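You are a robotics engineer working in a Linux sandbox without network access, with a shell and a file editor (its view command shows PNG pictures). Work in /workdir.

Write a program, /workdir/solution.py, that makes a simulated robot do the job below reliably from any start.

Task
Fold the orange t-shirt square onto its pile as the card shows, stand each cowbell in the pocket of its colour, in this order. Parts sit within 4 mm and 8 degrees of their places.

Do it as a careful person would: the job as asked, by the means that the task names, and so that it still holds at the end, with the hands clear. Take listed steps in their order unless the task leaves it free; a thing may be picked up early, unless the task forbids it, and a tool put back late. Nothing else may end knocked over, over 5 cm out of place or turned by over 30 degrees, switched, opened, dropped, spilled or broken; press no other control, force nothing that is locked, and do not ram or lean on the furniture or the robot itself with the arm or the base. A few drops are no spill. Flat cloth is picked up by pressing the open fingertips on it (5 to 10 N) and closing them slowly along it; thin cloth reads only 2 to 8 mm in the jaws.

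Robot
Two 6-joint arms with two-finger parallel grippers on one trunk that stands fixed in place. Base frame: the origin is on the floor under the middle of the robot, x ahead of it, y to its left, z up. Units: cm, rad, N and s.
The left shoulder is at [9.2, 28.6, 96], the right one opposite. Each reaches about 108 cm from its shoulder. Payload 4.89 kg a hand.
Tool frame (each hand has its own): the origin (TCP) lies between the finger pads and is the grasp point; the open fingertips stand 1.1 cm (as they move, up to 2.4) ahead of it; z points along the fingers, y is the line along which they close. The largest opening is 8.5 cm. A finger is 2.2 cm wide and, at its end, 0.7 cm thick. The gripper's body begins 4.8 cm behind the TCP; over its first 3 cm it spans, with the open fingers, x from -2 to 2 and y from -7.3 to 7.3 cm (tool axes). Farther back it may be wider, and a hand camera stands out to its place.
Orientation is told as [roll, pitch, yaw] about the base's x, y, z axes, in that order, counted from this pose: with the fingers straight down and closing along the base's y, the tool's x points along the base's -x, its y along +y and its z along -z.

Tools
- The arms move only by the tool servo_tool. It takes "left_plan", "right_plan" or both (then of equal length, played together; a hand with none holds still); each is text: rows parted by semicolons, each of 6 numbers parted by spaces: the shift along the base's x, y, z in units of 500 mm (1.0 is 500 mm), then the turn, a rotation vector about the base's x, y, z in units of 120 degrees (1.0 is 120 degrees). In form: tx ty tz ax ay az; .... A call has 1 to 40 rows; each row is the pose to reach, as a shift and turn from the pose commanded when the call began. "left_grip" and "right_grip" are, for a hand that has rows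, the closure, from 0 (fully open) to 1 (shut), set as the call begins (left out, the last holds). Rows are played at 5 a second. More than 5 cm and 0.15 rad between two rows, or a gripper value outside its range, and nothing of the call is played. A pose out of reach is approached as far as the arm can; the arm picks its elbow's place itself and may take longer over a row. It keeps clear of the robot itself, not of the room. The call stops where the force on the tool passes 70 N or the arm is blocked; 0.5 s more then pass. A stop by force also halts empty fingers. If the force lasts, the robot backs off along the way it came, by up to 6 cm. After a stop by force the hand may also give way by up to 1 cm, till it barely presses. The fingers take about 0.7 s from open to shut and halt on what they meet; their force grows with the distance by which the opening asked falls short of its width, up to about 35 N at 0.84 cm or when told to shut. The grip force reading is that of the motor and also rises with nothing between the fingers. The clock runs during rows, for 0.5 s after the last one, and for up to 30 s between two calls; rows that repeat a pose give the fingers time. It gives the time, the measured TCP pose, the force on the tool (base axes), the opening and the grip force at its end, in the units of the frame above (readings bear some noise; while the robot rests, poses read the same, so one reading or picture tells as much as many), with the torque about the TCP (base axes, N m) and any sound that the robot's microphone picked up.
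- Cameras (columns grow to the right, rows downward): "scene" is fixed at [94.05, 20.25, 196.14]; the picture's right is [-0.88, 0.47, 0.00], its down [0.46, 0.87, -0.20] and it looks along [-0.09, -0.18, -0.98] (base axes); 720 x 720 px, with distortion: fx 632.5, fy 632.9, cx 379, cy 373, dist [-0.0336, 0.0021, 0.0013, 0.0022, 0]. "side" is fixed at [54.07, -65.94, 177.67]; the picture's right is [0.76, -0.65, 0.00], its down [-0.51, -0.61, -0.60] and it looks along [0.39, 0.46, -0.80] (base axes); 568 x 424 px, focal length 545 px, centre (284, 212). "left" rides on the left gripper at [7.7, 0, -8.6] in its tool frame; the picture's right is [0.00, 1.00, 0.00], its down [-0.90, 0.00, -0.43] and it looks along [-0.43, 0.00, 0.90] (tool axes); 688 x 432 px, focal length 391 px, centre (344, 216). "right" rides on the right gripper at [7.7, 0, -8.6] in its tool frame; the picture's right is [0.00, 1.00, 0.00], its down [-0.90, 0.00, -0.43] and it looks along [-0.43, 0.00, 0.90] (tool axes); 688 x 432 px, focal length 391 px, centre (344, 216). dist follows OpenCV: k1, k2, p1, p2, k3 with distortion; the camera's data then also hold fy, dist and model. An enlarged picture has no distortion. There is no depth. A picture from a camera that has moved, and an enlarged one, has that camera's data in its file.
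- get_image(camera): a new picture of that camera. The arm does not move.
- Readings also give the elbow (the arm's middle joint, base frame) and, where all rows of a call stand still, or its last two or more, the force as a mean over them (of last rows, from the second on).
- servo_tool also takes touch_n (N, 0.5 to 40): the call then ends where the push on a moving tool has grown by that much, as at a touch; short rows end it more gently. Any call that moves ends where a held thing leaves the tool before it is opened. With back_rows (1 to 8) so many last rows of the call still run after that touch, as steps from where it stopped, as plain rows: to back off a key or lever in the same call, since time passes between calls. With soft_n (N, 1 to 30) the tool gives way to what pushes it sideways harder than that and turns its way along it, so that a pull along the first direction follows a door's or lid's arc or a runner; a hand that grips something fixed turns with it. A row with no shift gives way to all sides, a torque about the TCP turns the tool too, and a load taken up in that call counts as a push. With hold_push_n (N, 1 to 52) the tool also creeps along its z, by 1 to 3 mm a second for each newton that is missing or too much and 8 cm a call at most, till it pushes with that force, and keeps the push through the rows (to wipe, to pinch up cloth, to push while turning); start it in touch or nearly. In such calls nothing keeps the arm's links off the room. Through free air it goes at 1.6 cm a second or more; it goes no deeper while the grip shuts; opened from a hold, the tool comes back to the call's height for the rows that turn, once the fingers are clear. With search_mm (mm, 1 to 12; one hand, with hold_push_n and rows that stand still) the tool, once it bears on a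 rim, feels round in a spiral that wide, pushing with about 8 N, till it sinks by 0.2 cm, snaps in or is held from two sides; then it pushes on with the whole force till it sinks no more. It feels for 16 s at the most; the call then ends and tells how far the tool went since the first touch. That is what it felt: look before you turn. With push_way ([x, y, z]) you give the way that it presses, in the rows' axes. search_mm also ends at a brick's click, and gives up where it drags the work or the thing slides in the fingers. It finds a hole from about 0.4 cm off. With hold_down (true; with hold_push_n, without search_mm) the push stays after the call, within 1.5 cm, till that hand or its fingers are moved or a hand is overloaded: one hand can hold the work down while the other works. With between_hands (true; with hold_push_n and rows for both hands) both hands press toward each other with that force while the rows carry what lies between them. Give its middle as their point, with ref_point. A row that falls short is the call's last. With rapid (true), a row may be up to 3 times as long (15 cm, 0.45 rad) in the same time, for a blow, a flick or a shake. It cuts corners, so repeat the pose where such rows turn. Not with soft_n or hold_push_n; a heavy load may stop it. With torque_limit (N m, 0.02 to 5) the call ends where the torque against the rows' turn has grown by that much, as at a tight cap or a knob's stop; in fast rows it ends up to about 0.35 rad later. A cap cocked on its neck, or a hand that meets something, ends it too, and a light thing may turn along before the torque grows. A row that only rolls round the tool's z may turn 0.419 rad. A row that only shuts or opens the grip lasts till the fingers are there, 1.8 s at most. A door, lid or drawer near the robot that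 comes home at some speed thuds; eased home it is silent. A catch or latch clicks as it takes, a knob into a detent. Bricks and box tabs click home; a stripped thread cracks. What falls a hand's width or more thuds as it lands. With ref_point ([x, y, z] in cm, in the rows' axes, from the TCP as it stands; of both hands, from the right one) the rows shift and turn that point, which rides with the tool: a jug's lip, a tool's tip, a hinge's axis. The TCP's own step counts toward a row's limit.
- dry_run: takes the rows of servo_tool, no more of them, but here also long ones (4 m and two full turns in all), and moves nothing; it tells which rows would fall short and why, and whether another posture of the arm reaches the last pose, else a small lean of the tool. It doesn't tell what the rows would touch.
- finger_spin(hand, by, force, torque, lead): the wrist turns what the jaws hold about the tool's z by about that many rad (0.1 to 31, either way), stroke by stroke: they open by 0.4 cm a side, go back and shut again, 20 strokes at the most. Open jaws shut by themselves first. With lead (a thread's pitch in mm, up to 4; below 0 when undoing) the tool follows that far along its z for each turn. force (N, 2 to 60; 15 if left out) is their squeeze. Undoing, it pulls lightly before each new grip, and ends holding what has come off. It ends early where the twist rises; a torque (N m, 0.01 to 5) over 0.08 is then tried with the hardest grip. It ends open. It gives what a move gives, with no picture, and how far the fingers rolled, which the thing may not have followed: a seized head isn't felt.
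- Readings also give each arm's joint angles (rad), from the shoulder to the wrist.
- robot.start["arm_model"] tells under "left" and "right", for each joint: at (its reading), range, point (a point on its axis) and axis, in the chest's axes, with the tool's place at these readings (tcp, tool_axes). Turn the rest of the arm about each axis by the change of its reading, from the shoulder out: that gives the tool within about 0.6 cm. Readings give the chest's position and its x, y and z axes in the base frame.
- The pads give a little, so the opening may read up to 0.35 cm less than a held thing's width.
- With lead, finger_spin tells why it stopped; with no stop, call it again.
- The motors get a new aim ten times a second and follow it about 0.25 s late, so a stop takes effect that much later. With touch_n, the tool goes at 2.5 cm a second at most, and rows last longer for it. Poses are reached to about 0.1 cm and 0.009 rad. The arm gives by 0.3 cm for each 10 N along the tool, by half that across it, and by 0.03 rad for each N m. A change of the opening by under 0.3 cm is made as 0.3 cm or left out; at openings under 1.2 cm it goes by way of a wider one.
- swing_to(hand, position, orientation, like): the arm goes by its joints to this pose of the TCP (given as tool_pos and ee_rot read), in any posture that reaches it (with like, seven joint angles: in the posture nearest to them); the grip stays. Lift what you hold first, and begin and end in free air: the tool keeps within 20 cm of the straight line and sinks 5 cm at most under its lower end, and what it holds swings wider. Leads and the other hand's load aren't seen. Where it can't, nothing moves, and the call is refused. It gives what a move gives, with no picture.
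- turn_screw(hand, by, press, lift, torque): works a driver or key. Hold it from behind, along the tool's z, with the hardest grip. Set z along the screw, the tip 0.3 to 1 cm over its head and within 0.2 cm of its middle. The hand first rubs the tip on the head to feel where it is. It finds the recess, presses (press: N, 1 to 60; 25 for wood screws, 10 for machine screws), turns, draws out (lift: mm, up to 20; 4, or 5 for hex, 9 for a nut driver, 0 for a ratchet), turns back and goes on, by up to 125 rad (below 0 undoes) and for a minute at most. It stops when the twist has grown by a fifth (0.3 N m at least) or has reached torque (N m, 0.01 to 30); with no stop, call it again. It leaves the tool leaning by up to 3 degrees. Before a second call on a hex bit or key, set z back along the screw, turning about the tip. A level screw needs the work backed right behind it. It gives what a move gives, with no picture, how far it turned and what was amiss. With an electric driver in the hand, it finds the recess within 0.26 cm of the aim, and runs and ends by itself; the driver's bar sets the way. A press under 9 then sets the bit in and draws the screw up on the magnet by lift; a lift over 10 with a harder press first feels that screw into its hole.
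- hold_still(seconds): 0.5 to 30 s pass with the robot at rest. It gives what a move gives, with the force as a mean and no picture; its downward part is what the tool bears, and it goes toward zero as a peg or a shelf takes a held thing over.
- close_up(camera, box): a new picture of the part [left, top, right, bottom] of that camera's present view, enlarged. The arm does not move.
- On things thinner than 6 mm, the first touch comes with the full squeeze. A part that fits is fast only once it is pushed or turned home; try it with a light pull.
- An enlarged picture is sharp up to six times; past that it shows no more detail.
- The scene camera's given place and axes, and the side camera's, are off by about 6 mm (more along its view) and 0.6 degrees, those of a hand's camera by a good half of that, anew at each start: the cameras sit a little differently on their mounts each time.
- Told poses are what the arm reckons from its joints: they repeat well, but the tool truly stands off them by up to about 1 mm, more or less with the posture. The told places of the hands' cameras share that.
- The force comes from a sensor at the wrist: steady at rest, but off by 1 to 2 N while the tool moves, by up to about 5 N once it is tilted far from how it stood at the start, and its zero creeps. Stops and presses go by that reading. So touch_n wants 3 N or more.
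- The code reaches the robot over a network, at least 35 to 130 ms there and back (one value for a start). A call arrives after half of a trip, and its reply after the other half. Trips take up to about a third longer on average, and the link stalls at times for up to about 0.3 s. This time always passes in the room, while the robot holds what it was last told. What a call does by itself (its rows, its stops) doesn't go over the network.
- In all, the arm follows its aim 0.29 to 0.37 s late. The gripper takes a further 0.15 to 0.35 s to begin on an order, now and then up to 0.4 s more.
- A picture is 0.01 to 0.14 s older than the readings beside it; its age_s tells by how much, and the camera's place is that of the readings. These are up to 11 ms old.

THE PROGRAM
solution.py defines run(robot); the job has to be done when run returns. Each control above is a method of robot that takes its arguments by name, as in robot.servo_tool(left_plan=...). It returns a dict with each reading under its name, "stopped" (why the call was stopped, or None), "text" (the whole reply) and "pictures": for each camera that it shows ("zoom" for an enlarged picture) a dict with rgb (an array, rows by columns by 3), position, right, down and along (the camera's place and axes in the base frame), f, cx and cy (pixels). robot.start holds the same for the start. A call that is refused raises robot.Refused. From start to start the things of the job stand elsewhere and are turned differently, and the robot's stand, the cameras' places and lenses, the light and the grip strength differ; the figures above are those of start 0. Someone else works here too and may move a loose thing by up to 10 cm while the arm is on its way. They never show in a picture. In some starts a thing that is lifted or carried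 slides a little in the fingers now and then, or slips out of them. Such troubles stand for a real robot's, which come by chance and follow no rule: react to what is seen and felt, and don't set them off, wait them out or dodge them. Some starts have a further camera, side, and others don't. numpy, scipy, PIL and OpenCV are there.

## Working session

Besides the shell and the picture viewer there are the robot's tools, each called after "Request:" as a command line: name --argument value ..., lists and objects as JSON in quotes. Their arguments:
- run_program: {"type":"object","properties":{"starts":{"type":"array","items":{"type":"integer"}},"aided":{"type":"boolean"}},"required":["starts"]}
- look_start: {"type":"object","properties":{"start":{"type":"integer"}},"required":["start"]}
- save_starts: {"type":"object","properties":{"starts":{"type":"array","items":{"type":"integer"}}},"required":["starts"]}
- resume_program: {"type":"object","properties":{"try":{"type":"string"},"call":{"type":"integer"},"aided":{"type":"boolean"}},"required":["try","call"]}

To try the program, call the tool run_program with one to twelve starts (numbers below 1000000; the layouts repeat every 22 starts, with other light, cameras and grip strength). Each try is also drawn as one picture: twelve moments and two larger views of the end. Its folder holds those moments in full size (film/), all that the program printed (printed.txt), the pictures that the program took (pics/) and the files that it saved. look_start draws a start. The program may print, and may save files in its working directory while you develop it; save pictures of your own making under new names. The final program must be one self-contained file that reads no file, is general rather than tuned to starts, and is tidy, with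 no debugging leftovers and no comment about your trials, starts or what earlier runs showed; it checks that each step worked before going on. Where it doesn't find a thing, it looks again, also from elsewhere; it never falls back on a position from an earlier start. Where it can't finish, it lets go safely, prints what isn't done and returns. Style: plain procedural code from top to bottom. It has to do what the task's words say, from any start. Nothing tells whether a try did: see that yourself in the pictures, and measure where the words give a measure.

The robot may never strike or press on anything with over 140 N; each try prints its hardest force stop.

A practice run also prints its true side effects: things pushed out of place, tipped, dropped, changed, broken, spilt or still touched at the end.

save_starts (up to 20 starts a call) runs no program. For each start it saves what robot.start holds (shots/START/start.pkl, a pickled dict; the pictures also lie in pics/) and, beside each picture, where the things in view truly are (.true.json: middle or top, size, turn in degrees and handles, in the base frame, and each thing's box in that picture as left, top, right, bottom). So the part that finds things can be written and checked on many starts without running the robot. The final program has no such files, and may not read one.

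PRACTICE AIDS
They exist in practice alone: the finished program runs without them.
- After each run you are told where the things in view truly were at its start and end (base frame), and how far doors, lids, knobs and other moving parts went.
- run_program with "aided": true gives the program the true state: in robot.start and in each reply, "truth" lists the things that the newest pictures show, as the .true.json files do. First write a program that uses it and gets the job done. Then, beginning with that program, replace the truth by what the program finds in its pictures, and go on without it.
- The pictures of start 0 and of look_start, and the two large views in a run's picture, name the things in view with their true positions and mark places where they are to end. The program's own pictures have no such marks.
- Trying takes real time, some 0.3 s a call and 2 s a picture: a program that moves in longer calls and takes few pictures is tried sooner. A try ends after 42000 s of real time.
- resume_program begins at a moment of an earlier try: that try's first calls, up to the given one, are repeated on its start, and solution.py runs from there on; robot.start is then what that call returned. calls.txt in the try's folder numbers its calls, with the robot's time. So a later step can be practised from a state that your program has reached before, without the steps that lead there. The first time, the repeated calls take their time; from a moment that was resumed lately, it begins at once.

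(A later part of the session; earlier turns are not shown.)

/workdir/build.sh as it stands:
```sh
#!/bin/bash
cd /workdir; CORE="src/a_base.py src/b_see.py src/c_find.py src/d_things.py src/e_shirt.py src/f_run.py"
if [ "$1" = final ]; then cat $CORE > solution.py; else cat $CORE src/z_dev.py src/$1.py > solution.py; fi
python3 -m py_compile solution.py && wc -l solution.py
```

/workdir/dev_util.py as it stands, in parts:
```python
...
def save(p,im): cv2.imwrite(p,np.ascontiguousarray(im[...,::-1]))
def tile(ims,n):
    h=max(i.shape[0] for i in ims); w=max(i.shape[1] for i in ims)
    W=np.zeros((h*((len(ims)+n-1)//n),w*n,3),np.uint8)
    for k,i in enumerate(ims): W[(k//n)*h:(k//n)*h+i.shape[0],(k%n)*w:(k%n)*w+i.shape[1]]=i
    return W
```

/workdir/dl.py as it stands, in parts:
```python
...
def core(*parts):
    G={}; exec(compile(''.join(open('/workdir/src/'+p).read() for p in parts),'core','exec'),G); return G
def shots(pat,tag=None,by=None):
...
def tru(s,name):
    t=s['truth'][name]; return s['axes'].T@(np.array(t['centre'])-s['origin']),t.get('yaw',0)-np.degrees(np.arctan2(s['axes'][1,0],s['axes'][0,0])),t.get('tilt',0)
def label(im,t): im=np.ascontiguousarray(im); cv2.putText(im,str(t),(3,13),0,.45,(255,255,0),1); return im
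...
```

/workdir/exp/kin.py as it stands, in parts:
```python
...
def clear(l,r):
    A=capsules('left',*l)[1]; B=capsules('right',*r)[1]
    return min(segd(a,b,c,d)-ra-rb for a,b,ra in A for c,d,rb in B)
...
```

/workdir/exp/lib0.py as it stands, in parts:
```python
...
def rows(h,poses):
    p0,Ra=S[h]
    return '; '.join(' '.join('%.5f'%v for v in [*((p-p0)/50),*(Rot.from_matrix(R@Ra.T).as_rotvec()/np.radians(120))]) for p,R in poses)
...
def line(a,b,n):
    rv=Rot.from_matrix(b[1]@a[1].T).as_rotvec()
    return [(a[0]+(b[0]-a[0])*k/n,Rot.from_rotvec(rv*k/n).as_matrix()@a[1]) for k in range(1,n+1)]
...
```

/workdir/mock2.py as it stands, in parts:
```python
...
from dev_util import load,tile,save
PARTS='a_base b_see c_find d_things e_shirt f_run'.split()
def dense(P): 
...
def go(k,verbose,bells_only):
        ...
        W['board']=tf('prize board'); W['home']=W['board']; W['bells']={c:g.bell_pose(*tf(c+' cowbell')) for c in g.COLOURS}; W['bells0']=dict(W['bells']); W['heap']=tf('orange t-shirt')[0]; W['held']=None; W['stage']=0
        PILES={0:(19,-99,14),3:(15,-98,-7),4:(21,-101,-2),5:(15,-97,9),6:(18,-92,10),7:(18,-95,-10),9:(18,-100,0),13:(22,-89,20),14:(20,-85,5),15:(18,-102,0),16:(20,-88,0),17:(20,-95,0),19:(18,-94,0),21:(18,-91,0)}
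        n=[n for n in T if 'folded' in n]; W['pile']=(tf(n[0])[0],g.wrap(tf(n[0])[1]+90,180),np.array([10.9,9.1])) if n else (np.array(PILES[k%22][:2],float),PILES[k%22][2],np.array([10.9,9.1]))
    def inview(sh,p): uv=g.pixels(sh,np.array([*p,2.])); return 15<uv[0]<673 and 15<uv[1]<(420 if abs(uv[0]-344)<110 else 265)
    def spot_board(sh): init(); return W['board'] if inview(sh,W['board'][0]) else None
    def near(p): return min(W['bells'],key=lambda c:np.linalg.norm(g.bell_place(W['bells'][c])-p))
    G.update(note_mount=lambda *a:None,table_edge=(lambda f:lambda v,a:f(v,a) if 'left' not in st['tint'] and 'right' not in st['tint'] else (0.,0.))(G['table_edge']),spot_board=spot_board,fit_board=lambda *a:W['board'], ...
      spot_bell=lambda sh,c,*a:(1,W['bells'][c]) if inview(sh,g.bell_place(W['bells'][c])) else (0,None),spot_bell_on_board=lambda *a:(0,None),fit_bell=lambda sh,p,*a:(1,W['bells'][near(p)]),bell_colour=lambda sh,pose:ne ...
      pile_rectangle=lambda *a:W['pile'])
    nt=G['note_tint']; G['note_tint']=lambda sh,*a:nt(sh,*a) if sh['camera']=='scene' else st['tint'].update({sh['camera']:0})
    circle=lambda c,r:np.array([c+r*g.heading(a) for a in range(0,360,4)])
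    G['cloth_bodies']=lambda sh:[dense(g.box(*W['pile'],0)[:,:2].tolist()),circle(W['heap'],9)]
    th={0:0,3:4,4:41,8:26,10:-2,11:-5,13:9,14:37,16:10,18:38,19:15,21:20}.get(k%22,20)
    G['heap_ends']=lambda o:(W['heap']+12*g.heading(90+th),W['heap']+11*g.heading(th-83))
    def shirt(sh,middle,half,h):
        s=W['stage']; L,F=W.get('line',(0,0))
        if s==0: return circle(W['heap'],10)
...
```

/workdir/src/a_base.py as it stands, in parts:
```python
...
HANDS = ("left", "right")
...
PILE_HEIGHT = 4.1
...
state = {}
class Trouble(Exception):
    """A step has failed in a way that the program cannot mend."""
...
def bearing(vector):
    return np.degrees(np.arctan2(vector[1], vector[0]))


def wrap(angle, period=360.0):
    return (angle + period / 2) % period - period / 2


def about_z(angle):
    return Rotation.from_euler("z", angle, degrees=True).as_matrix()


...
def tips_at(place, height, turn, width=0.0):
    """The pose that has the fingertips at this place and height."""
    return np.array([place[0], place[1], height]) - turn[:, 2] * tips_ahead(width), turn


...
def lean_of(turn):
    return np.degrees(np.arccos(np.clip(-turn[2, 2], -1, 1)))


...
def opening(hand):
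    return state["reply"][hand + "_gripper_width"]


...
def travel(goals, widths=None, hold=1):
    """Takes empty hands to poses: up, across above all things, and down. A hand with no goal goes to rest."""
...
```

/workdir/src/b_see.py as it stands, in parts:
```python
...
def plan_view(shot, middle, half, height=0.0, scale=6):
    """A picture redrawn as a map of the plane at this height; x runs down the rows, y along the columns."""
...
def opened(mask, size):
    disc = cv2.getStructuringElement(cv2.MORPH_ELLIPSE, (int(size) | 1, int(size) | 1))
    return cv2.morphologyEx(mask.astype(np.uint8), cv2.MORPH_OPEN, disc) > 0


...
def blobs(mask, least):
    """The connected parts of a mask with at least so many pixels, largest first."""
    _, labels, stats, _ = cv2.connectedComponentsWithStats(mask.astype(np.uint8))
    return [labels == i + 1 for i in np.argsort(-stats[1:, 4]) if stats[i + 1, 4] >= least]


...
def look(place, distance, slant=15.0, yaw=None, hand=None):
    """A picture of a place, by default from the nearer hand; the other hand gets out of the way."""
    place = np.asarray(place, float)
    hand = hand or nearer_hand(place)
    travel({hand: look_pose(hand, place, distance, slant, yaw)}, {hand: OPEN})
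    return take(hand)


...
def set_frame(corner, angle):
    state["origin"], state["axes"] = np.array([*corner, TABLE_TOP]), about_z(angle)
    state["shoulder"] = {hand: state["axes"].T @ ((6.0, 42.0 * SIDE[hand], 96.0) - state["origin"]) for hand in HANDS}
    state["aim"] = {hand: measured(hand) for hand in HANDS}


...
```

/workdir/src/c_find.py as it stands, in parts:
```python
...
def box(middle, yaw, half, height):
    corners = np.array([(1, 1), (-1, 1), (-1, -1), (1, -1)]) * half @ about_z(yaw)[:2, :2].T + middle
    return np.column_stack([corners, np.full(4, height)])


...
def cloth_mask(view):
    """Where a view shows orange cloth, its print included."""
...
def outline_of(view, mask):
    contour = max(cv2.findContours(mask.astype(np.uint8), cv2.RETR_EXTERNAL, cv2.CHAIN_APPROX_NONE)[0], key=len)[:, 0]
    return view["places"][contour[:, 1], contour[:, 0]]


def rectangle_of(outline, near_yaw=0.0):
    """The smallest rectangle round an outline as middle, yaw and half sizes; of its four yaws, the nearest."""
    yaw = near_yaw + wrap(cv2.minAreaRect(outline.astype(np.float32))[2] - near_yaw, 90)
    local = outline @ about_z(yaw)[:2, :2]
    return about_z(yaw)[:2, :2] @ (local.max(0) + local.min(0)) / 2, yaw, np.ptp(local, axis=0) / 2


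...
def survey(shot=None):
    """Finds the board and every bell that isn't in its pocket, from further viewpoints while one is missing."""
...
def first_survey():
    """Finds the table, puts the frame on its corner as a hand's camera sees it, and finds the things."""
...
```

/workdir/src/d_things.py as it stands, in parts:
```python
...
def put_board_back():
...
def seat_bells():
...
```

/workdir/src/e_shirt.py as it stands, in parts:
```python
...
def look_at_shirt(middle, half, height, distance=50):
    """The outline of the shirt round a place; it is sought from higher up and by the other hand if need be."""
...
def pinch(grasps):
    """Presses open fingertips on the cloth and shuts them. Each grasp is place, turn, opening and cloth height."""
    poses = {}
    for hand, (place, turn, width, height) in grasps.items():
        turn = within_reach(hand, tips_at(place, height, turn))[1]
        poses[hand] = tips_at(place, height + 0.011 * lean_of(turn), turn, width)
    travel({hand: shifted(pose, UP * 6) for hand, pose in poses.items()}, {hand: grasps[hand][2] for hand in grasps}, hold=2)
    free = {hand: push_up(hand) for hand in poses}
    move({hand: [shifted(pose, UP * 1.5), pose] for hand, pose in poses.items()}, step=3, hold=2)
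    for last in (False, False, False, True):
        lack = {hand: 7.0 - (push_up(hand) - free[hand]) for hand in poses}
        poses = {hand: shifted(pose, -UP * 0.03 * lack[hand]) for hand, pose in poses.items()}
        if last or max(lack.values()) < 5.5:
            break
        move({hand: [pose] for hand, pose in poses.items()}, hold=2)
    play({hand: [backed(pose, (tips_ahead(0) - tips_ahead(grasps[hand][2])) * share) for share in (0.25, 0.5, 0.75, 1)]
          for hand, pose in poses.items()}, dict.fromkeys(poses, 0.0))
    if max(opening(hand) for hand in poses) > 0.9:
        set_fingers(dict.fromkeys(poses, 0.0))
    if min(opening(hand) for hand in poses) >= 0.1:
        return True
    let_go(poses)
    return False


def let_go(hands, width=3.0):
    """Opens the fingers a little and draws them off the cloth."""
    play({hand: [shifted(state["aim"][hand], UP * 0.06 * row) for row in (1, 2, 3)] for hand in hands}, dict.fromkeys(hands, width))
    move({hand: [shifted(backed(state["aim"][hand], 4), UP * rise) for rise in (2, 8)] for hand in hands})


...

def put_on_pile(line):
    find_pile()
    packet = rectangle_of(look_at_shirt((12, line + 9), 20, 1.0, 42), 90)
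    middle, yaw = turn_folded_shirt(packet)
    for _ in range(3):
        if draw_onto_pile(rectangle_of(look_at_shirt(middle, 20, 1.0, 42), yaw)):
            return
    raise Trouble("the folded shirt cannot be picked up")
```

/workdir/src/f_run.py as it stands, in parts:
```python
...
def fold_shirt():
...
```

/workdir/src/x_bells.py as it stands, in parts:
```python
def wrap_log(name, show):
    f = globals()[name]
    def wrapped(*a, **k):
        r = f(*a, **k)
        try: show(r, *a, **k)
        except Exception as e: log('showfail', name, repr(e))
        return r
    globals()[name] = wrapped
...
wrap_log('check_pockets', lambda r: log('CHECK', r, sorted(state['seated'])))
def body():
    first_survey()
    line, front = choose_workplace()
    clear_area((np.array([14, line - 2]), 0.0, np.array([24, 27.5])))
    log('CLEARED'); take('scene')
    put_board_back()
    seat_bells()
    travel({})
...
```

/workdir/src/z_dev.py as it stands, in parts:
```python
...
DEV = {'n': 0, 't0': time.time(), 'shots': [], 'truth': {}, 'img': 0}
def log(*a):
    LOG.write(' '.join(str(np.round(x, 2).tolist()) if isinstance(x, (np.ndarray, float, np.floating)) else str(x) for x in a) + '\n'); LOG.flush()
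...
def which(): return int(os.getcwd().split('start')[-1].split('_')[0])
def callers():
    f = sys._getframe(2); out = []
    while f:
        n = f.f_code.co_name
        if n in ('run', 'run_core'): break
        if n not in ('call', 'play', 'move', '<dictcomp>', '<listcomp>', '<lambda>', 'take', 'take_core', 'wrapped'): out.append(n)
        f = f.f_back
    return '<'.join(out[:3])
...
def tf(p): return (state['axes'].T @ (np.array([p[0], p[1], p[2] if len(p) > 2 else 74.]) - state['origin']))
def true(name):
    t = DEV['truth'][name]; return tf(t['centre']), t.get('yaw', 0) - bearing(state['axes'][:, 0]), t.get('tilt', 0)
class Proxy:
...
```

View /workdir/tmp/a.jpg

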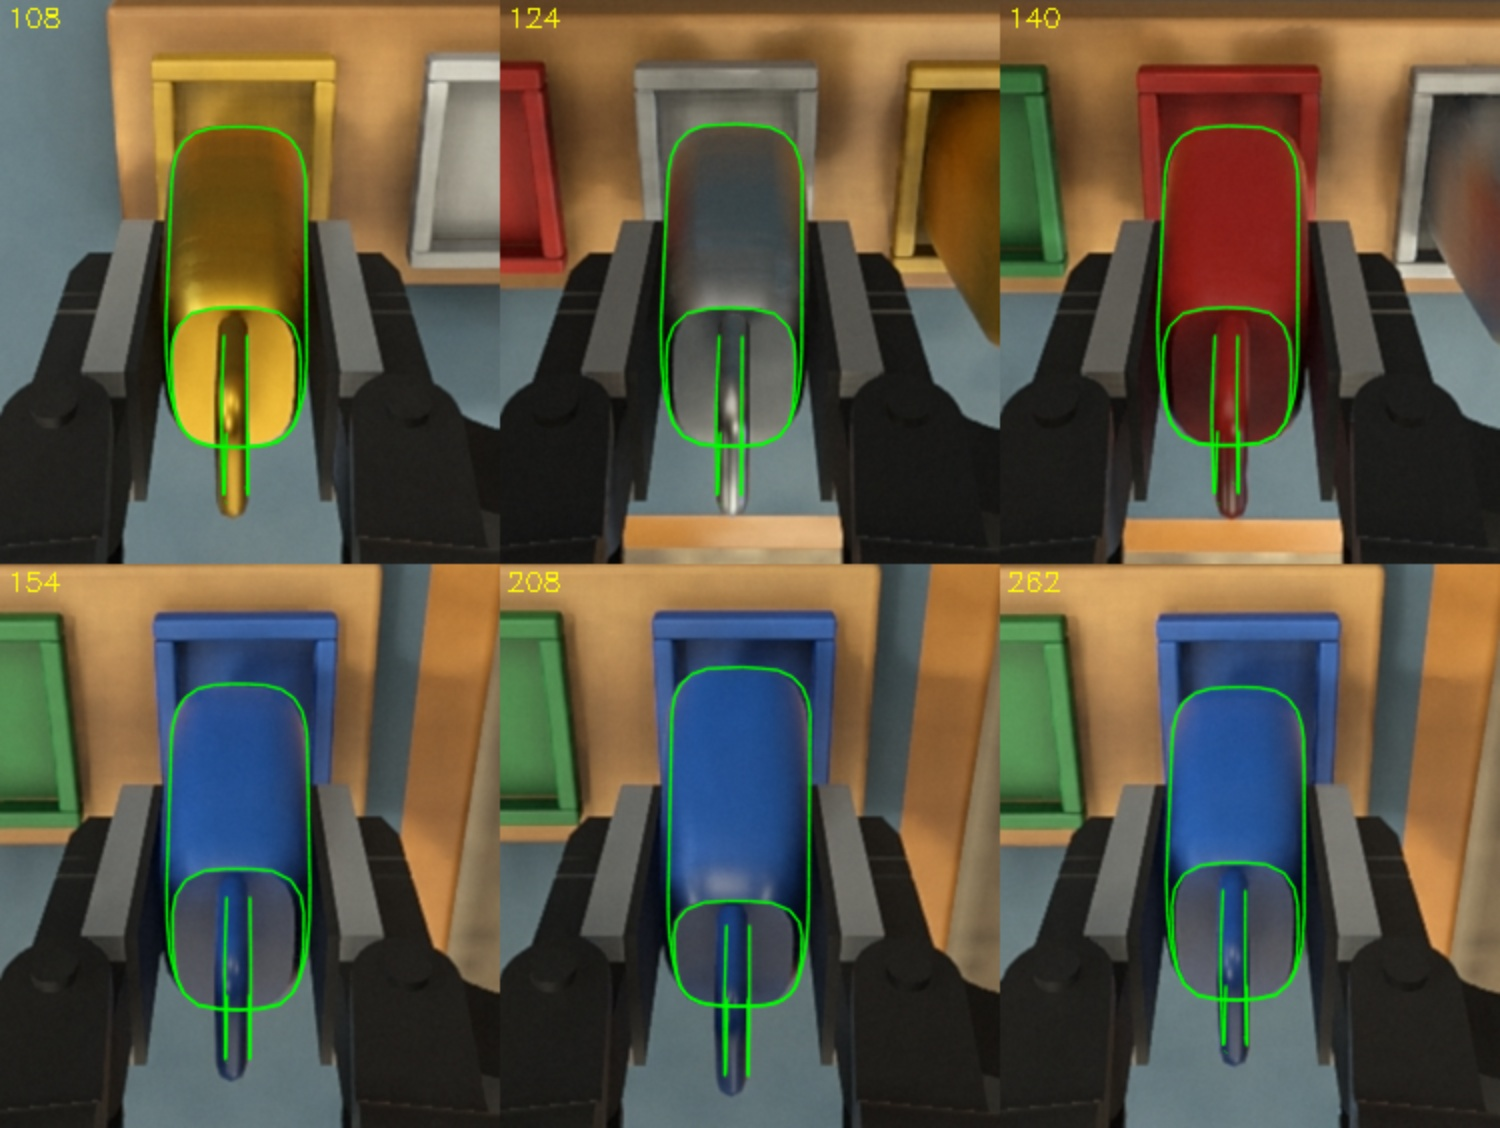

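```bash
cd /workdir && cat mock.py | head -70; python3 mock2.py 0 1 2 3 4 5 6 7 8 9 10 11 12 13 14 15 16 17 18 19 20 21 2>&1 | cut -c1-260
```

```text
import sys,os,pickle,numpy as np
from scipy.spatial.transform import Rotation as Rot
from dev_util import load
R0=np.diag([-1.,1,-1]); UP=np.array([0,0,1.])
K={'np':np,'S':{},'play':None}; exec(open('/workdir/exp/kin.py').read().split('def audit')[0],K)
class Mock:
    class Refused(Exception): pass
    def __init__(s,k,verbose=False):
        d,T=load(k); s.start=d; d['truth']=list(T.values()); s.t=0; s.issues=[]; s.n=0; s.T=T
        s.P={h:(np.array(d[h+'_tool_pos']),np.eye(3)) for h in('left','right')}; s.w={'left':8.5,'right':8.5}
    def rep(s,**k):
        r=dict(s.start); r['text']=''; r['time']=round(s.t,1); r.pop('truth'); r['stopped']=None; s.n+=1
        for h in s.P: r[h+'_tool_pos']=list(s.P[h][0]); r[h+'_ee_rot']=list(Rot.from_matrix(s.P[h][1]).as_euler('xyz')); r[h+'_gripper_width']=s.w[h]
        r.update(k); return r
    def servo_tool(s,**k):
        Q={}; n=0
        for h in s.P:
            if h+'_plan' not in k: continue
            rows=np.array([[float(x) for x in r.split()] for r in k[h+'_plan'].split(';')]); assert len(rows)<=40 and n in(0,len(rows)); n=len(rows)
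            p,R=s.P[h]; Q[h]=[(p+r[:3]*50,Rot.from_rotvec(r[3:]*np.radians(120)).as_matrix()@R) for r in rows]
            for a,b in zip([s.P[h]]+Q[h],Q[h]): assert np.linalg.norm(a[0]-b[0])<=5.0 and Rot.from_matrix(a[1]@b[1].T).magnitude()<=0.15,(np.linalg.norm(a[0]-b[0]),Rot.from_matrix(a[1]@b[1].T).magnitude())
            if h+'_grip' in k: s.w[h]=max(0.3,8.5*(1-k[h+'_grip']))
        A={h:[(p,R@R0) for p,R in Q.get(h,[s.P[h]]*n)] for h in s.P}; out=[]
        for h in Q:
            C=[K['capsules'](h,*q) for q in A[h]]; sp=min(c[0]['spare'] for c in C); q6=max(abs(c[0]['q6']) for c in C); low=min(min(a[2],b[2])-r for _,c in C for a,b,r in c[:8]+c[9:])-74
            if sp<0.4: out.append('%s spare %.1f'%(h,sp))
            if q6>3.0: out.append('%s q6 %.2f'%(h,q6))
            if low<0.8: out.append('%s low %.1f'%(h,low))
            if min(c[0]['sn'] for c in C)<.4: out.append(h+' singular')
            near=min(np.hypot(*q[0][:2]) for q in A[h])
            if near<33: out.append('%s trunk %.0f'%(h,near))
            s.P[h]=Q[h][-1]
        cl=min(K['clear'](l,r) for l,r in zip(A['left'],A['right']))
        if cl<2.5: out.append('clear %.1f'%cl)
        if out:
            f=sys._getframe(2); names=[]
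            while f and len(names)<4:
                if f.f_code.co_name not in('call','play','move','wrapped'): names.append('%s:%d'%(f.f_code.co_name,f.f_lineno))
                f=f.f_back
            s.issues.append('%03d %s %s'%(s.n+1,'<'.join(names),out))
        s.t+=n*.2+.6
        return s.rep()
    def get_image(s,camera):
        c=dict(s.start['pictures'][camera])
        if camera in s.P:
            p,R=s.P[camera]; R=R@R0; c.update(position=p+R@[7.7,0,-8.6],right=R@[0,1.,0],down=R@[-.903,0,-.43],along=R@[-.43,0,.903])
        return s.rep(pictures={camera:c})
    def close_up(s,camera,box): return s.rep(pictures={'zoom':s.start['pictures'][camera]})
    def hold_still(s,seconds): s.t+=seconds; return s.rep()
if __name__=='__main__':
    for k in map(int,sys.argv[1:]):
        os.environ['MOCK']='1'; d=f'/workdir/tmp/mock_start{k}'; os.makedirs(d,exist_ok=True); os.chdir(d)
        if os.path.exists('log.txt'): os.remove('log.txt')
        G={}; exec(compile(open('/workdir/solution.py').read(),'/workdir/solution.py','exec'),G); m=Mock(k); G['run'](m); print('== start',k,'time %.0f'%m.t,'calls',m.n)
        for i in m.issues: print('   ',i)
        t=open('log.txt').read()
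        if 'Traceback' in t: print(t[t.index('Traceback'):][-900:])
== 0 sim 334 s, 318 calls, cpu 5: line -59.5 (base -11) front 2.4 go re board Pl15>15/r15>15 Pl32>32/r12>12 Pl0>0/r0>3 Pr12>12/l38>38 start [13.0, -73.0] yaw 11 (pile 14, 27 cm) Pr0>0 board go si re gr bl 
      123 travel:234<pinch:1152<pinch2:49<fold_in_half:1294 ['clear 0.8']
== 1 sim 361 s, 340 calls, cpu 6: line -52.8 (base -14) front 2.4 bl re gr board Pl15>15/r15>15 Pl32>32/r12>12 Pl0>0/r0>0 Pr12>12/l38>38 start [22.0, -61.0] yaw -5 (pile -8, 30 cm) Pr0>0 board go si re gr bl 
== 2 sim 335 s, 318 calls, cpu 5: line -52.4 (base -14) front 2.4 si go board Pl15>15/r15>15 Pl32>32/r12>12 Pl0>0/r0>1 Pr12>12/l38>38 start [16.0, -58.0] yaw -1 (pile -1, 36 cm) Pr0>0 board go si re gr bl 
== 3 sim 418 s, 364 calls, cpu 7: line -38.6 (base -24) front 1.4 si bl go re board Pl15>15/r15>21 Pl32>32/r12>12 Pl0>0/r15>15 Pr12>12/l38>41 start [21.0, -52.0] yaw -8 (pile -7, 47 cm) Pr0>0 board go si re gr bl 
      133 travel:234<pinch:1152<pinch2:49<lay_face_down:1226 ['clear -7.7']
      135 pinch:1154<pinch2:49<lay_face_down:1226<w:39 ['clear 1.9']
      139 draw_cloth:1179<lay_face_down:1245<w:39<fold_shirt:1422 ['clear 0.3']
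      167 travel:234<pinch:1152<pinch2:49<fold_in_half:1294 ['clear -3.1']
      169 pinch:1154<pinch2:49<fold_in_half:1294<w:39 ['clear 1.3']
== 4 sim 336 s, 318 calls, cpu 5: line -52.5 (base -9) front 1.4 bl gr board Pl15>15/r15>15 Pl32>32/r12>25 Pl0>3/r15>15 Pr12>12/l38>38 start [20.0, -46.0] yaw 6 (pile -2, 55 cm) Pr0>0 board go si re gr bl 
      123 travel:234<pinch:1152<pinch2:49<fold_in_half:1294 ['clear 0.7']
      129 draw_cloth:1179<fold_in_half:1305<w:39<fold_shirt:1424 ['clear -0.3']
      131 let_go:1173<fold_in_half:1306<w:39<fold_shirt:1424 ['clear -0.3']
      133 let_go:1174<fold_in_half:1306<w:39<fold_shirt:1424 ['clear -0.0']
      135 travel:234<look:410<find_pile:1314<put_on_pile:1389 ['clear -0.9']
== 5 sim 291 s, 278 calls, cpu 3: line -58.3 (base 1) front 2.4 si re Pl15>15/r15>15 Pl32>32/r12>12 Pl0>0/r0>0 Pl12>12/r38>38 start [13.0, -70.0] yaw -2 (pile 9, 27 cm) Pr0>0 go si re gr bl 
== 6 sim 336 s, 318 calls, cpu 5: line -53.1 (base -3) front 2.4 bl re board Pl15>15/r15>15 Pl32>32/r12>12 Pl0>0/r0>0 Pl12>12/r38>38 start [13.0, -65.0] yaw 10 (pile 10, 28 cm) Pr0>0 board go si re gr bl 
== 7 sim 329 s, 318 calls, cpu 6: line -54.1 (base -11) front 2.4 bl re board Pl15>15/r15>15 Pl32>32/r12>12 Pl0>0/r0>0 Pr12>12/l38>38 start [25.0, -54.0] yaw -10 (pile -10, 42 cm) Pr0>0 board go si re gr bl 
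      123 travel:234<pinch:1152<pinch2:49<fold_in_half:1294 ['clear 0.7']
== 8 sim 339 s, 318 calls, cpu 6: line -46.3 (base -9) front 2.4 go re board Pl15>15/r15>15 Pl32>32/r12>12 Pl0>0/r0>0 Pl12>14/r38>38 start [25.0, -59.0] yaw 16 (pile -32, 29 cm) Pr0>0 board go si re gr bl 
== 9 sim 380 s, 362 calls, cpu 6: line -53.4 (base -11) front 1.4 bl go re gr board Pl15>15/r15>15 Pl32>32/r12>19 Pl0>1/r15>15 Pr12>12/l38>38 start [18.0, -50.0] yaw -0 (pile 0, 50 cm) Pr0>0 board go si re gr bl 
      167 travel:234<pinch:1152<pinch2:49<fold_in_half:1294 ['clear 0.7']
      173 draw_cloth:1179<fold_in_half:1305<w:39<fold_shirt:1424 ['clear 1.2']
      175 let_go:1173<fold_in_half:1306<w:39<fold_shirt:1424 ['clear 1.2']
      177 let_go:1174<fold_in_half:1306<w:39<fold_shirt:1424 ['clear 1.6']
      179 travel:234<look:410<find_pile:1314<put_on_pile:1389 ['clear 0.7']
== 10 sim 374 s, 340 calls, cpu 8: line -47.3 (base -19) front 2.4 si go re board Pl15>15/r15>15 Pl32>32/r12>12 Pl0>0/r0>0 Pr12>12/l38>38 start [25.0, -48.0] yaw 6 (pile -24, 40 cm) Pr0>0 board go si re gr bl 
== 11 sim 345 s, 318 calls, cpu 5: line -53.9 (base -14) front 2.4 bl re board Pl15>15/r15>15 Pl32>32/r12>12 Pl0>0/r0>0 Pr12>12/l38>38 start [22.0, -61.0] yaw -7 (pile -9, 43 cm) Pr0>0 board go si re gr bl 
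== 12 sim 325 s, 296 calls, cpu 5: line -50.5 (base -21) front 2.4 re board Pl15>15/r15>15 Pl32>32/r12>12 Pl0>0/r0>0 Pr12>12/l38>39 start [25.0, -52.0] yaw 13 (pile -22, 43 cm) Pr0>0 board go si re gr bl 
== 13 sim 428 s, 395 calls, cpu 7: line -45.7 (base -31) front 1.4 bl go re gr board Pl15>15/r15>15 Pl32>32/r12>12 Pl0>0/r0>0 Pr12>12/l38>41 start [14.0, -59.0] yaw 10 (pile 20, 31 cm) Pr0>0 board go si re gr bl 
      148 travel:234<pinch:1152<pinch2:49<lay_face_down:1226 ['clear -7.8']
      150 pinch:1154<pinch2:49<lay_face_down:1226<w:39 ['clear 1.2']
      152 pinch:1161<pinch2:49<lay_face_down:1226<w:39 ['clear 1.2']
      154 draw_cloth:1179<lay_face_down:1245<w:39<fold_shirt:1422 ['clear 1.2']
      156 draw_cloth:1179<lay_face_down:1245<w:39<fold_shirt:1422 ['clear 1.0']
== 14 sim 188 s, 173 calls, cpu 4: line -47.0 (base 11) front 1.4 si bl go re gr board Pl15>15/r15>45 Pl32>32/r12>69  File "core", line 1161, in pinch
  File "core", line 180, in play
  File "/workdir/mock2.py", line 54, in servo2
    before={h:pose(h) for h in m.P}; w0=dict(m.w); servo(**kw); stopped=None
                                                   ~~~~~^^^^^^
  File "/workdir/mock.py", line 21, in servo_tool
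    for a,b in zip([s.P[h]]+Q[h],Q[h]): assert np.linalg.norm(a[0]-b[0])<=5.0 and Rot.from_matrix(a[1]@b[1].T).magnitude()<=0.15,(np.linalg.norm(a[0]-b[0]),Rot.from_matrix(a[1]@b[1].T).magnitude())
                                               ^^^^^^^^^^^^^^^^^^^^^^^^^^^^^^^^^^^^^^^^^^^^^^^^^^^^^^^^^^^^^^^^^^^^^^^^^^^^^^^^^
AssertionError: (np.float64(2.3481919108113782), 1.0122964712713054)

      170 travel:234<pinch:1152<pinch2:49<lay_face_down:1226 ['right spare -20.7', 'right low -22.1']
      172 pinch:1154<pinch2:49<lay_face_down:1226<w:39 ['right spare -23.2', 'right low -28.1']
== 15 sim 311 s, 296 calls, cpu 5: line -54.4 (base -15) front 2.4 re board Pl15>15/r15>15 Pl32>32/r12>12 Pl0>0/r0>0 Pr12>12/l38>38 start [18.0, -66.0] yaw 1 (pile 0, 36 cm) Pr0>0 board go si re gr bl 
== 16 sim 171 s, 161 calls, cpu 5: line -30.4 (base -69) front 1.4 si bl go re gr board Pl15>71/r15>13  File "core", line 1161, in pinch
  File "core", line 180, in play
  File "/workdir/mock2.py", line 54, in servo2
    before={h:pose(h) for h in m.P}; w0=dict(m.w); servo(**kw); stopped=None
                                                   ~~~~~^^^^^^
  File "/workdir/mock.py", line 21, in servo_tool
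    for a,b in zip([s.P[h]]+Q[h],Q[h]): assert np.linalg.norm(a[0]-b[0])<=5.0 and Rot.from_matrix(a[1]@b[1].T).magnitude()<=0.15,(np.linalg.norm(a[0]-b[0]),Rot.from_matrix(a[1]@b[1].T).magnitude())
                                               ^^^^^^^^^^^^^^^^^^^^^^^^^^^^^^^^^^^^^^^^^^^^^^^^^^^^^^^^^^^^^^^^^^^^^^^^^^^^^^^^^
AssertionError: (np.float64(2.3474876463998746), 1.0122881352287056)

      158 travel:234<pinch:1152<pinch2:49<spread_shirt:1202 ['left spare -38.9', 'left low -22.4']
      160 pinch:1154<pinch2:49<spread_shirt:1202<w:39 ['left spare -41.0', 'left low -28.4']
== 17 sim 470 s, 419 calls, cpu 8: line -38.4 (base -23) front 1.4 si bl go re gr board Pl15>15/r15>17 Pl32>32/r12>12 Pl0>0/r15>15 Pr12>12/l38>41 start [20.0, -51.0] yaw 1 (pile 0, 44 cm) Pr0>0 board go si re gr bl 
      170 travel:234<pinch:1152<pinch2:49<lay_face_down:1226 ['clear -7.6']
      172 pinch:1154<pinch2:49<lay_face_down:1226<w:39 ['clear 1.0']
      174 pinch:1161<pinch2:49<lay_face_down:1226<w:39 ['clear 2.0']
      176 draw_cloth:1179<lay_face_down:1245<w:39<fold_shirt:1422 ['clear -0.5']
      204 travel:234<pinch:1152<pinch2:49<fold_in_half:1294 ['clear -3.8']
== 18 sim 337 s, 318 calls, cpu 6: line -51.7 (base -17) front 2.4 re gr board Pl15>15/r15>15 Pl32>32/r12>12 Pl0>0/r0>0 Pr12>12/l38>38 start [19.0, -54.0] yaw -1 (pile 0, 39 cm) Pr0>0 board go si re gr bl 
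== 19 sim 406 s, 380 calls, cpu 8: line -42.9 (base -10) front 1.4 bl go re gr board Pl14>14/r15>15 Pl32>32/r12>21 Pl0>1/r15>15 Pr12>12/l38>38 start [18.0, -41.0] yaw -0 (pile 0, 53 cm) Pr0>0 board go si re gr bl 
      179 travel:234<pinch:1152<pinch2:49<fold_in_half:1294 ['clear 0.8']
      185 draw_cloth:1179<fold_in_half:1305<w:39<fold_shirt:1424 ['clear 1.3']
      187 let_go:1173<fold_in_half:1306<w:39<fold_shirt:1424 ['clear 1.3']
      189 let_go:1174<fold_in_half:1306<w:39<fold_shirt:1424 ['clear 1.0']
      191 travel:234<look:410<find_pile:1314<put_on_pile:1389 ['clear 0.1']
== 20 sim 348 s, 318 calls, cpu 5: line -51.0 (base -13) front 2.4 si bl board Pl15>15/r15>15 Pl32>32/r12>12 Pl0>0/r0>1 Pr12>12/l38>38 start [24.0, -46.0] yaw 3 (pile -6, 43 cm) Pr0>0 board go si re gr bl 
== 21 sim 351 s, 318 calls, cpu 6: line -52.4 (base -19) front 2.4 go gr board Pl15>15/r15>15 Pl32>32/r12>12 Pl0>0/r0>0 Pr12>12/l38>39 start [18.0, -59.0] yaw 1 (pile 0, 32 cm) Pr0>0 board go si re gr bl 
```

```bash
cd /workdir && python3 - <<'E'
def sub(f,a,b):
    s=open(f).read(); assert s.count(a)==1,(f,a,s.count(a)); open(f,'w').write(s.replace(a,b))
sub('src/e_shirt.py','''        poses[hand] = tips_at(place, height + 0.011 * lean_of(turn), turn, width)
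''','''        poses[hand] = tips_at(place, height + 0.011 * lean_of(turn), turn, width)
        if lean_of(turn) > 56:
            raise Trouble("the shirt lies out of reach")
''')
sub('src/e_shirt.py','''def put_on_pile(line):''','''def overhang():
    """How far the stack stands out beyond the pile's own edges: at the collar, the left, the hem and the right."""
    middle, yaw, half = state["pile"]
    view = plan_view(look(middle, 42, 8, hand="right"), middle, 30, PILE_HEIGHT, 5)
    local = (outline_of(view, blobs(opened(cloth_mask(view), 7), 1)[0]) - middle) @ about_z(yaw)[:2, :2]
    return np.concatenate([local.max(0) - half, -local.min(0) - half])


def put_on_pile(line):''')
sub('src/e_shirt.py','''        if draw_onto_pile(rectangle_of(look_at_shirt(middle, 20, 1.0, 42), yaw)):
            return
''','''        if draw_onto_pile(rectangle_of(look_at_shirt(middle, 20, 1.0, 42), yaw)):
            overhang()
            return
''')
s=open('src/x_bells.py').read()
i=s.index('def body():')
open('src/x_log.py','w').write(s[:i]+'''
def shirt_truth():
    t = DEV['truth'].get('orange t-shirt')
    return '' if t is None else str({k: np.round(tf(v) if np.ndim(v) == 1 and len(v) == 3 and k != 'size' else [tf(q) for q in v] if np.ndim(v) == 2 else v, 1).tolist() for k, v in t.items() if k not in ('name', 'box') and not isinstance(v, (str, dict))})
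def pile_truth():
    return ' '.join('%s %s %.0f' % (n, np.round(true(n)[0], 1).tolist(), wrap(true(n)[1] + 90, 180)) for n in ('pile0', 'pile1') if n in DEV['truth'])
pinch_core = pinch
def pinch(grasps, *a, **k):
    DEV['shots'][-1].setdefault('marks', []).extend([(h, g[0], g[1], g[2]) for h, g in grasps.items()]); pickle.dump(DEV['shots'], open('shots.pkl', 'wb'))
    r = pinch_core(grasps, *a, **k); log('PINCH', callers(), r, *['%s %s w%.2f' % (h[0], np.round(g[0], 1).tolist(), opening(h)) for h, g in grasps.items()]); return r
def keep_outline(r, *a, **k):
    DEV['shots'][-1]['outline'] = r; DEV['shots'][-1]['args'] = a[1:]; pickle.dump(DEV['shots'], open('shots.pkl', 'wb'))
wrap_log('shirt_outline', keep_outline)
wrap_log('look_at_shirt', lambda r, *a, **k: log('SHIRT', callers(), 'x', r[:, 0].min(), r[:, 0].max(), 'y', r[:, 1].min(), r[:, 1].max(), 'area', cv2.contourArea(r.astype(np.float32)), 'rect', *rectangle_of(r)))
wrap_log('find_pile', lambda r: log('PILE', *state['pile'], pile_truth()))
wrap_log('turn_folded_shirt', lambda r, p: log('TURN', *p, '->', *r))
wrap_log('overhang', lambda r: log('OVERHANG', r, pile_truth(), shirt_truth()))
''')
open('src/x_bells.py','w').write(s[i:])
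open('src/x_full.py','w').write('''
draw_core = draw_onto_pile
def draw_onto_pile(packet):
    rise, tilt = [(9, 40), (11, 45), (7, 30)][which() // 22 % 3]
    log('DRAW', *packet, rise, tilt); return draw_core(packet, rise, tilt)
def run(robot):
    robot = Proxy(robot); state.clear(); state.update(robot=robot, reply=robot.start, tint={}, mount={}, bells={}, seated=set())
    try:
        first_survey()
        try: fold_shirt()
        except Trouble:
            log(traceback.format_exc()); let_go(HANDS); look((18, -55), 54, 12, 0.0); travel({}); return
        survey(); put_board_back(); seat_bells(); travel({})
    except Exception: log(traceback.format_exc())
''')
s=open('build.sh').read().replace('src/z_dev.py src/$1.py','src/z_dev.py src/x_log.py src/$1.py'); open('build.sh','w').write(s)
E
./build.sh x_full
cat > rows.py <<'E'
"""montage of cloth stages: python3 rows.py 'runpattern' [scale] -> tmp/a.jpg"""
from dl import *
G=core('a_base.py','b_see.py','c_find.py'); g=type('g',(),G); st=G['state']
def setup2(s):
    st.clear(); st.update(origin=s['origin'],axes=s['axes'],reply=s['reply'],tint=dict(s['tint']),mount=dict(s['mount'])); g.set_frame(s['origin'][:2],g.bearing(s['axes'][:,0])); return s['shot']
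def centre(sh):
    d=sh['along']+(-0.19)*sh['down']*1.0; d=sh['along']*np.cos(.148)-sh['down']*np.sin(.148); return (sh['position']-d*sh['position'][2]/d[2])[:2]
def cell(s,half=27,sc=4,h=None,mid=None):
    sh=setup2(s); a=s.get('args'); o=s.get('outline')
    if mid is None: mid=(o.max(0)+o.min(0))/2 if o is not None else centre(sh)
    if h is None: h=a[2] if a else 4.1
    v=g.plan_view(sh,mid,half,h,sc); im=v['rgb'].copy(); p0=v['places'][0,0]
    P=lambda q:np.round((np.asarray(q)[...,1::-1]-p0[::-1])*sc).astype(np.int32)
    if o is not None and OUT: cv2.polylines(im,[P(o)],True,(0,255,0),1)
    for hand,p,R,w in s.get('marks',[]):
        y=R[:2,1]/np.linalg.norm(R[:2,1]); cv2.line(im,tuple(P(p-y*w/2).tolist()),tuple(P(p+y*w/2).tolist()),(255,0,255) if hand=='left' else (0,0,255),2)
    for n,c in (('pile0',(0,0,255)),('pile1',(0,255,255))):
        if n in s['truth'] and o is None:
            t=tru(s,n); cv2.polylines(im,[P(g.box(t[0][:2],t[1]+90,np.array([10.95,9.1]),0))],True,c,1)
    return label(im[::-1,::-1],'%d/%d %d %s'%(s['start'],s['start']%22,s['n'],s['by'].split('<')[1 if s['by'].startswith('look<') and not s['by'].startswith('look<look') else -1][:12]))
OUT='-n' not in sys.argv
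if __name__=='__main__':
    A=[a for a in sys.argv[1:] if a[0]!='-']; sc=float(A[1]) if len(A)>1 else 4; only=A[2].split(',') if len(A)>2 else None; half=float(A[3]) if len(A)>3 else 27; rows={}
    for s in shots(A[0]):
        by=s['by']
        if (only and any(w in by for w in only)) or (not only and ('outline' in s or any(w in by for w in('overhang','find_pile')) or by=='look')): rows.setdefault(s['dir'],[]).append(cell(s,half,sc))
    if only: out=tile([c for r in rows.values() for c in r],int(A[4]) if len(A)>4 else 6)
    else:
        n=max(map(len,rows.values())); out=tile([c for r in rows.values() for c in r+[r[0]*0]*(n-len(r))],n)
    save('/workdir/tmp/a.jpg',out)
E
```

```text
1564 solution.py
```

```bash
cd /workdir && sed -i "s/^PARTS='a_base b_see c_find d_things e_shirt f_run'.split()/PARTS='a_base b_see c_find d_things e_shirt f_run'.split()\nif '-d' in sys.argv: PARTS+=['z_dev','x_log','x_full']; os.makedirs('\/workdir\/tmp\/mock_start5',exist_ok=True); os.chdir('\/workdir\/tmp\/mock_start5'); open('log.txt','w')/" mock2.py && sed -i "s/      pile_rectangle=lambda \*a:W\['pile'\])/      pile_rectangle=lambda *a:W['pile'],overhang=lambda *a:np.zeros(4))/" mock2.py && python3 mock2.py -d 5 | cut -c1-200; grep -v '^[0-9][0-9][0-9] ' tmp/mock_start5/log.txt | cut -c1-200 | tail -42
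```

```text
== 5 sim 291 s, 278 calls, cpu 4: line -58.3 (base 1) front 2.4 re si Pl15>15/r15>15 Pl32>32/r12>12 Pl0>0/r0>0 Pl12>12/r38>38 start [13.0, -70.0] yaw -2 (pile 9, 27 cm) Pr0>0 go si re gr bl 
LOWER -0.0
CARRIED red True {}
SURVEY board [10.23, -19.32] 1.0 gre[2.9, -22.8] red[22.0, -23.5] sil[22.1, -32.0] blu[29.0, -28.5] gol[2.3, -14.6] seated 0
PICK silver ('left', 0, 2.5, [19.0, -29.5])
LOWER -0.0
CARRIED silver True {}
SURVEY board [10.23, -19.32] 1.0 gre[2.9, -22.8] red[22.0, -23.5] sil[19.0, -29.5] blu[29.0, -28.5] gol[2.3, -14.6] seated 0
PINCH pinch2<spread_shirt<w True l [16.3, -53.8] w0.30 r [26.8, -70.4] w0.30
SHIRT lay_face_down<w<fold_shirt x 4.0 33.99 y -80.25 -36.31 area 932.0 rect [19.0, -58.28] 0.0 [15.0, 21.97]
PINCH pinch2<lay_face_down<w True l [5.5, -43.6] w0.30 r [27.1, -43.3] w0.30
SHIRT fold_far_side<w<fold_shirt x 2.4 34.89 y -79.31 -36.31 area 1105.49 rect [18.64, -57.81] 0.0 [16.24, 21.5]
PINCH pinch2<fold_far_side<w True l [26.2, -37.6] w0.30 r [34.0, -67.1] w0.30
SHIRT fold_in_half<w<fold_shirt x 2.4 20.4 y -79.31 -36.31 area 763.49 rect [11.4, -57.81] 0.0 [9.0, 21.5]
PINCH pinch2<fold_in_half<w True l [18.4, -77.2] w0.30 r [4.4, -77.9] w0.30
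PILE [15.0, -97.0] 9 [10.9, 9.1] 
SHIRT put_on_pile<fold_shirt x 2.4 20.9 y -58.31 -36.31 area 406.99 rect [11.65, -47.31] 0.0 [9.25, 11.0]
TURN [11.65, -47.31] 90.0 [11.0, 9.25] -> [13.15, -69.81] -2.29
SHIRT put_on_pile<fold_shirt x 1.79 24.51 y -79.44 -60.18 area 404.79 rect [13.15, -69.81] -2.29 [11.0, 9.2]
DRAW [13.15, -69.81] -2.29 [11.0, 9.2] 9 40
PINCH pinch2<draw_onto_pile<draw_onto_pile True r [12.9, -77.3] w0.30
SURVEY board [10.23, -19.32] 1.0 gre[2.9, -22.8] red[22.0, -23.5] sil[19.0, -29.5] blu[29.0, -28.5] gol[2.3, -14.6] seated 0
PICK gold ('left', 0, 2.5, [10.4, -30.1])
LOWER 0.0
CARRIED gold True {'into_pocket': True}
SURVEY board [10.23, -19.32] 1.0 gol[10.4, -30.1] sil[19.0, -29.5] blu[29.0, -28.5] gre[2.9, -22.8] red[22.0, -23.5] seated 1
PICK silver ('left', 0, 2.5, [10.3, -24.7])
LOWER -0.0
CARRIED silver True {'into_pocket': True}
SURVEY board [10.23, -19.32] 1.0 sil[10.3, -24.7] gol[10.4, -30.1] blu[29.0, -28.5] gre[2.9, -22.8] red[22.0, -23.5] seated 2
PICK red ('left', 0, 2.5, [10.2, -19.3])
LOWER -0.0
CARRIED red True {'into_pocket': True}
SURVEY board [10.23, -19.32] 1.0 sil[10.3, -24.7] gol[10.4, -30.1] red[10.2, -19.3] blu[29.0, -28.5] gre[2.9, -22.8] seated 3
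PICK green ('left', 0, 2.5, [10.1, -13.9])
LOWER -0.0
CARRIED green True {'into_pocket': True}
SURVEY board [10.23, -19.32] 1.0 sil[10.3, -24.7] gre[10.1, -13.9] gol[10.4, -30.1] red[10.2, -19.3] blu[29.0, -28.5] seated 4
PICK blue ('left', 0, 2.5, [10.0, -8.5])
LOWER -0.0
CARRIED blue True {'into_pocket': True}
SURVEY board [10.23, -19.32] 1.0 gre[10.1, -13.9] red[10.2, -19.3] sil[10.3, -24.7] blu[10.0, -8.5] gol[10.4, -30.1] seated 5
CHECK True ['blue', 'gold', 'green', 'red', 'silver']
```

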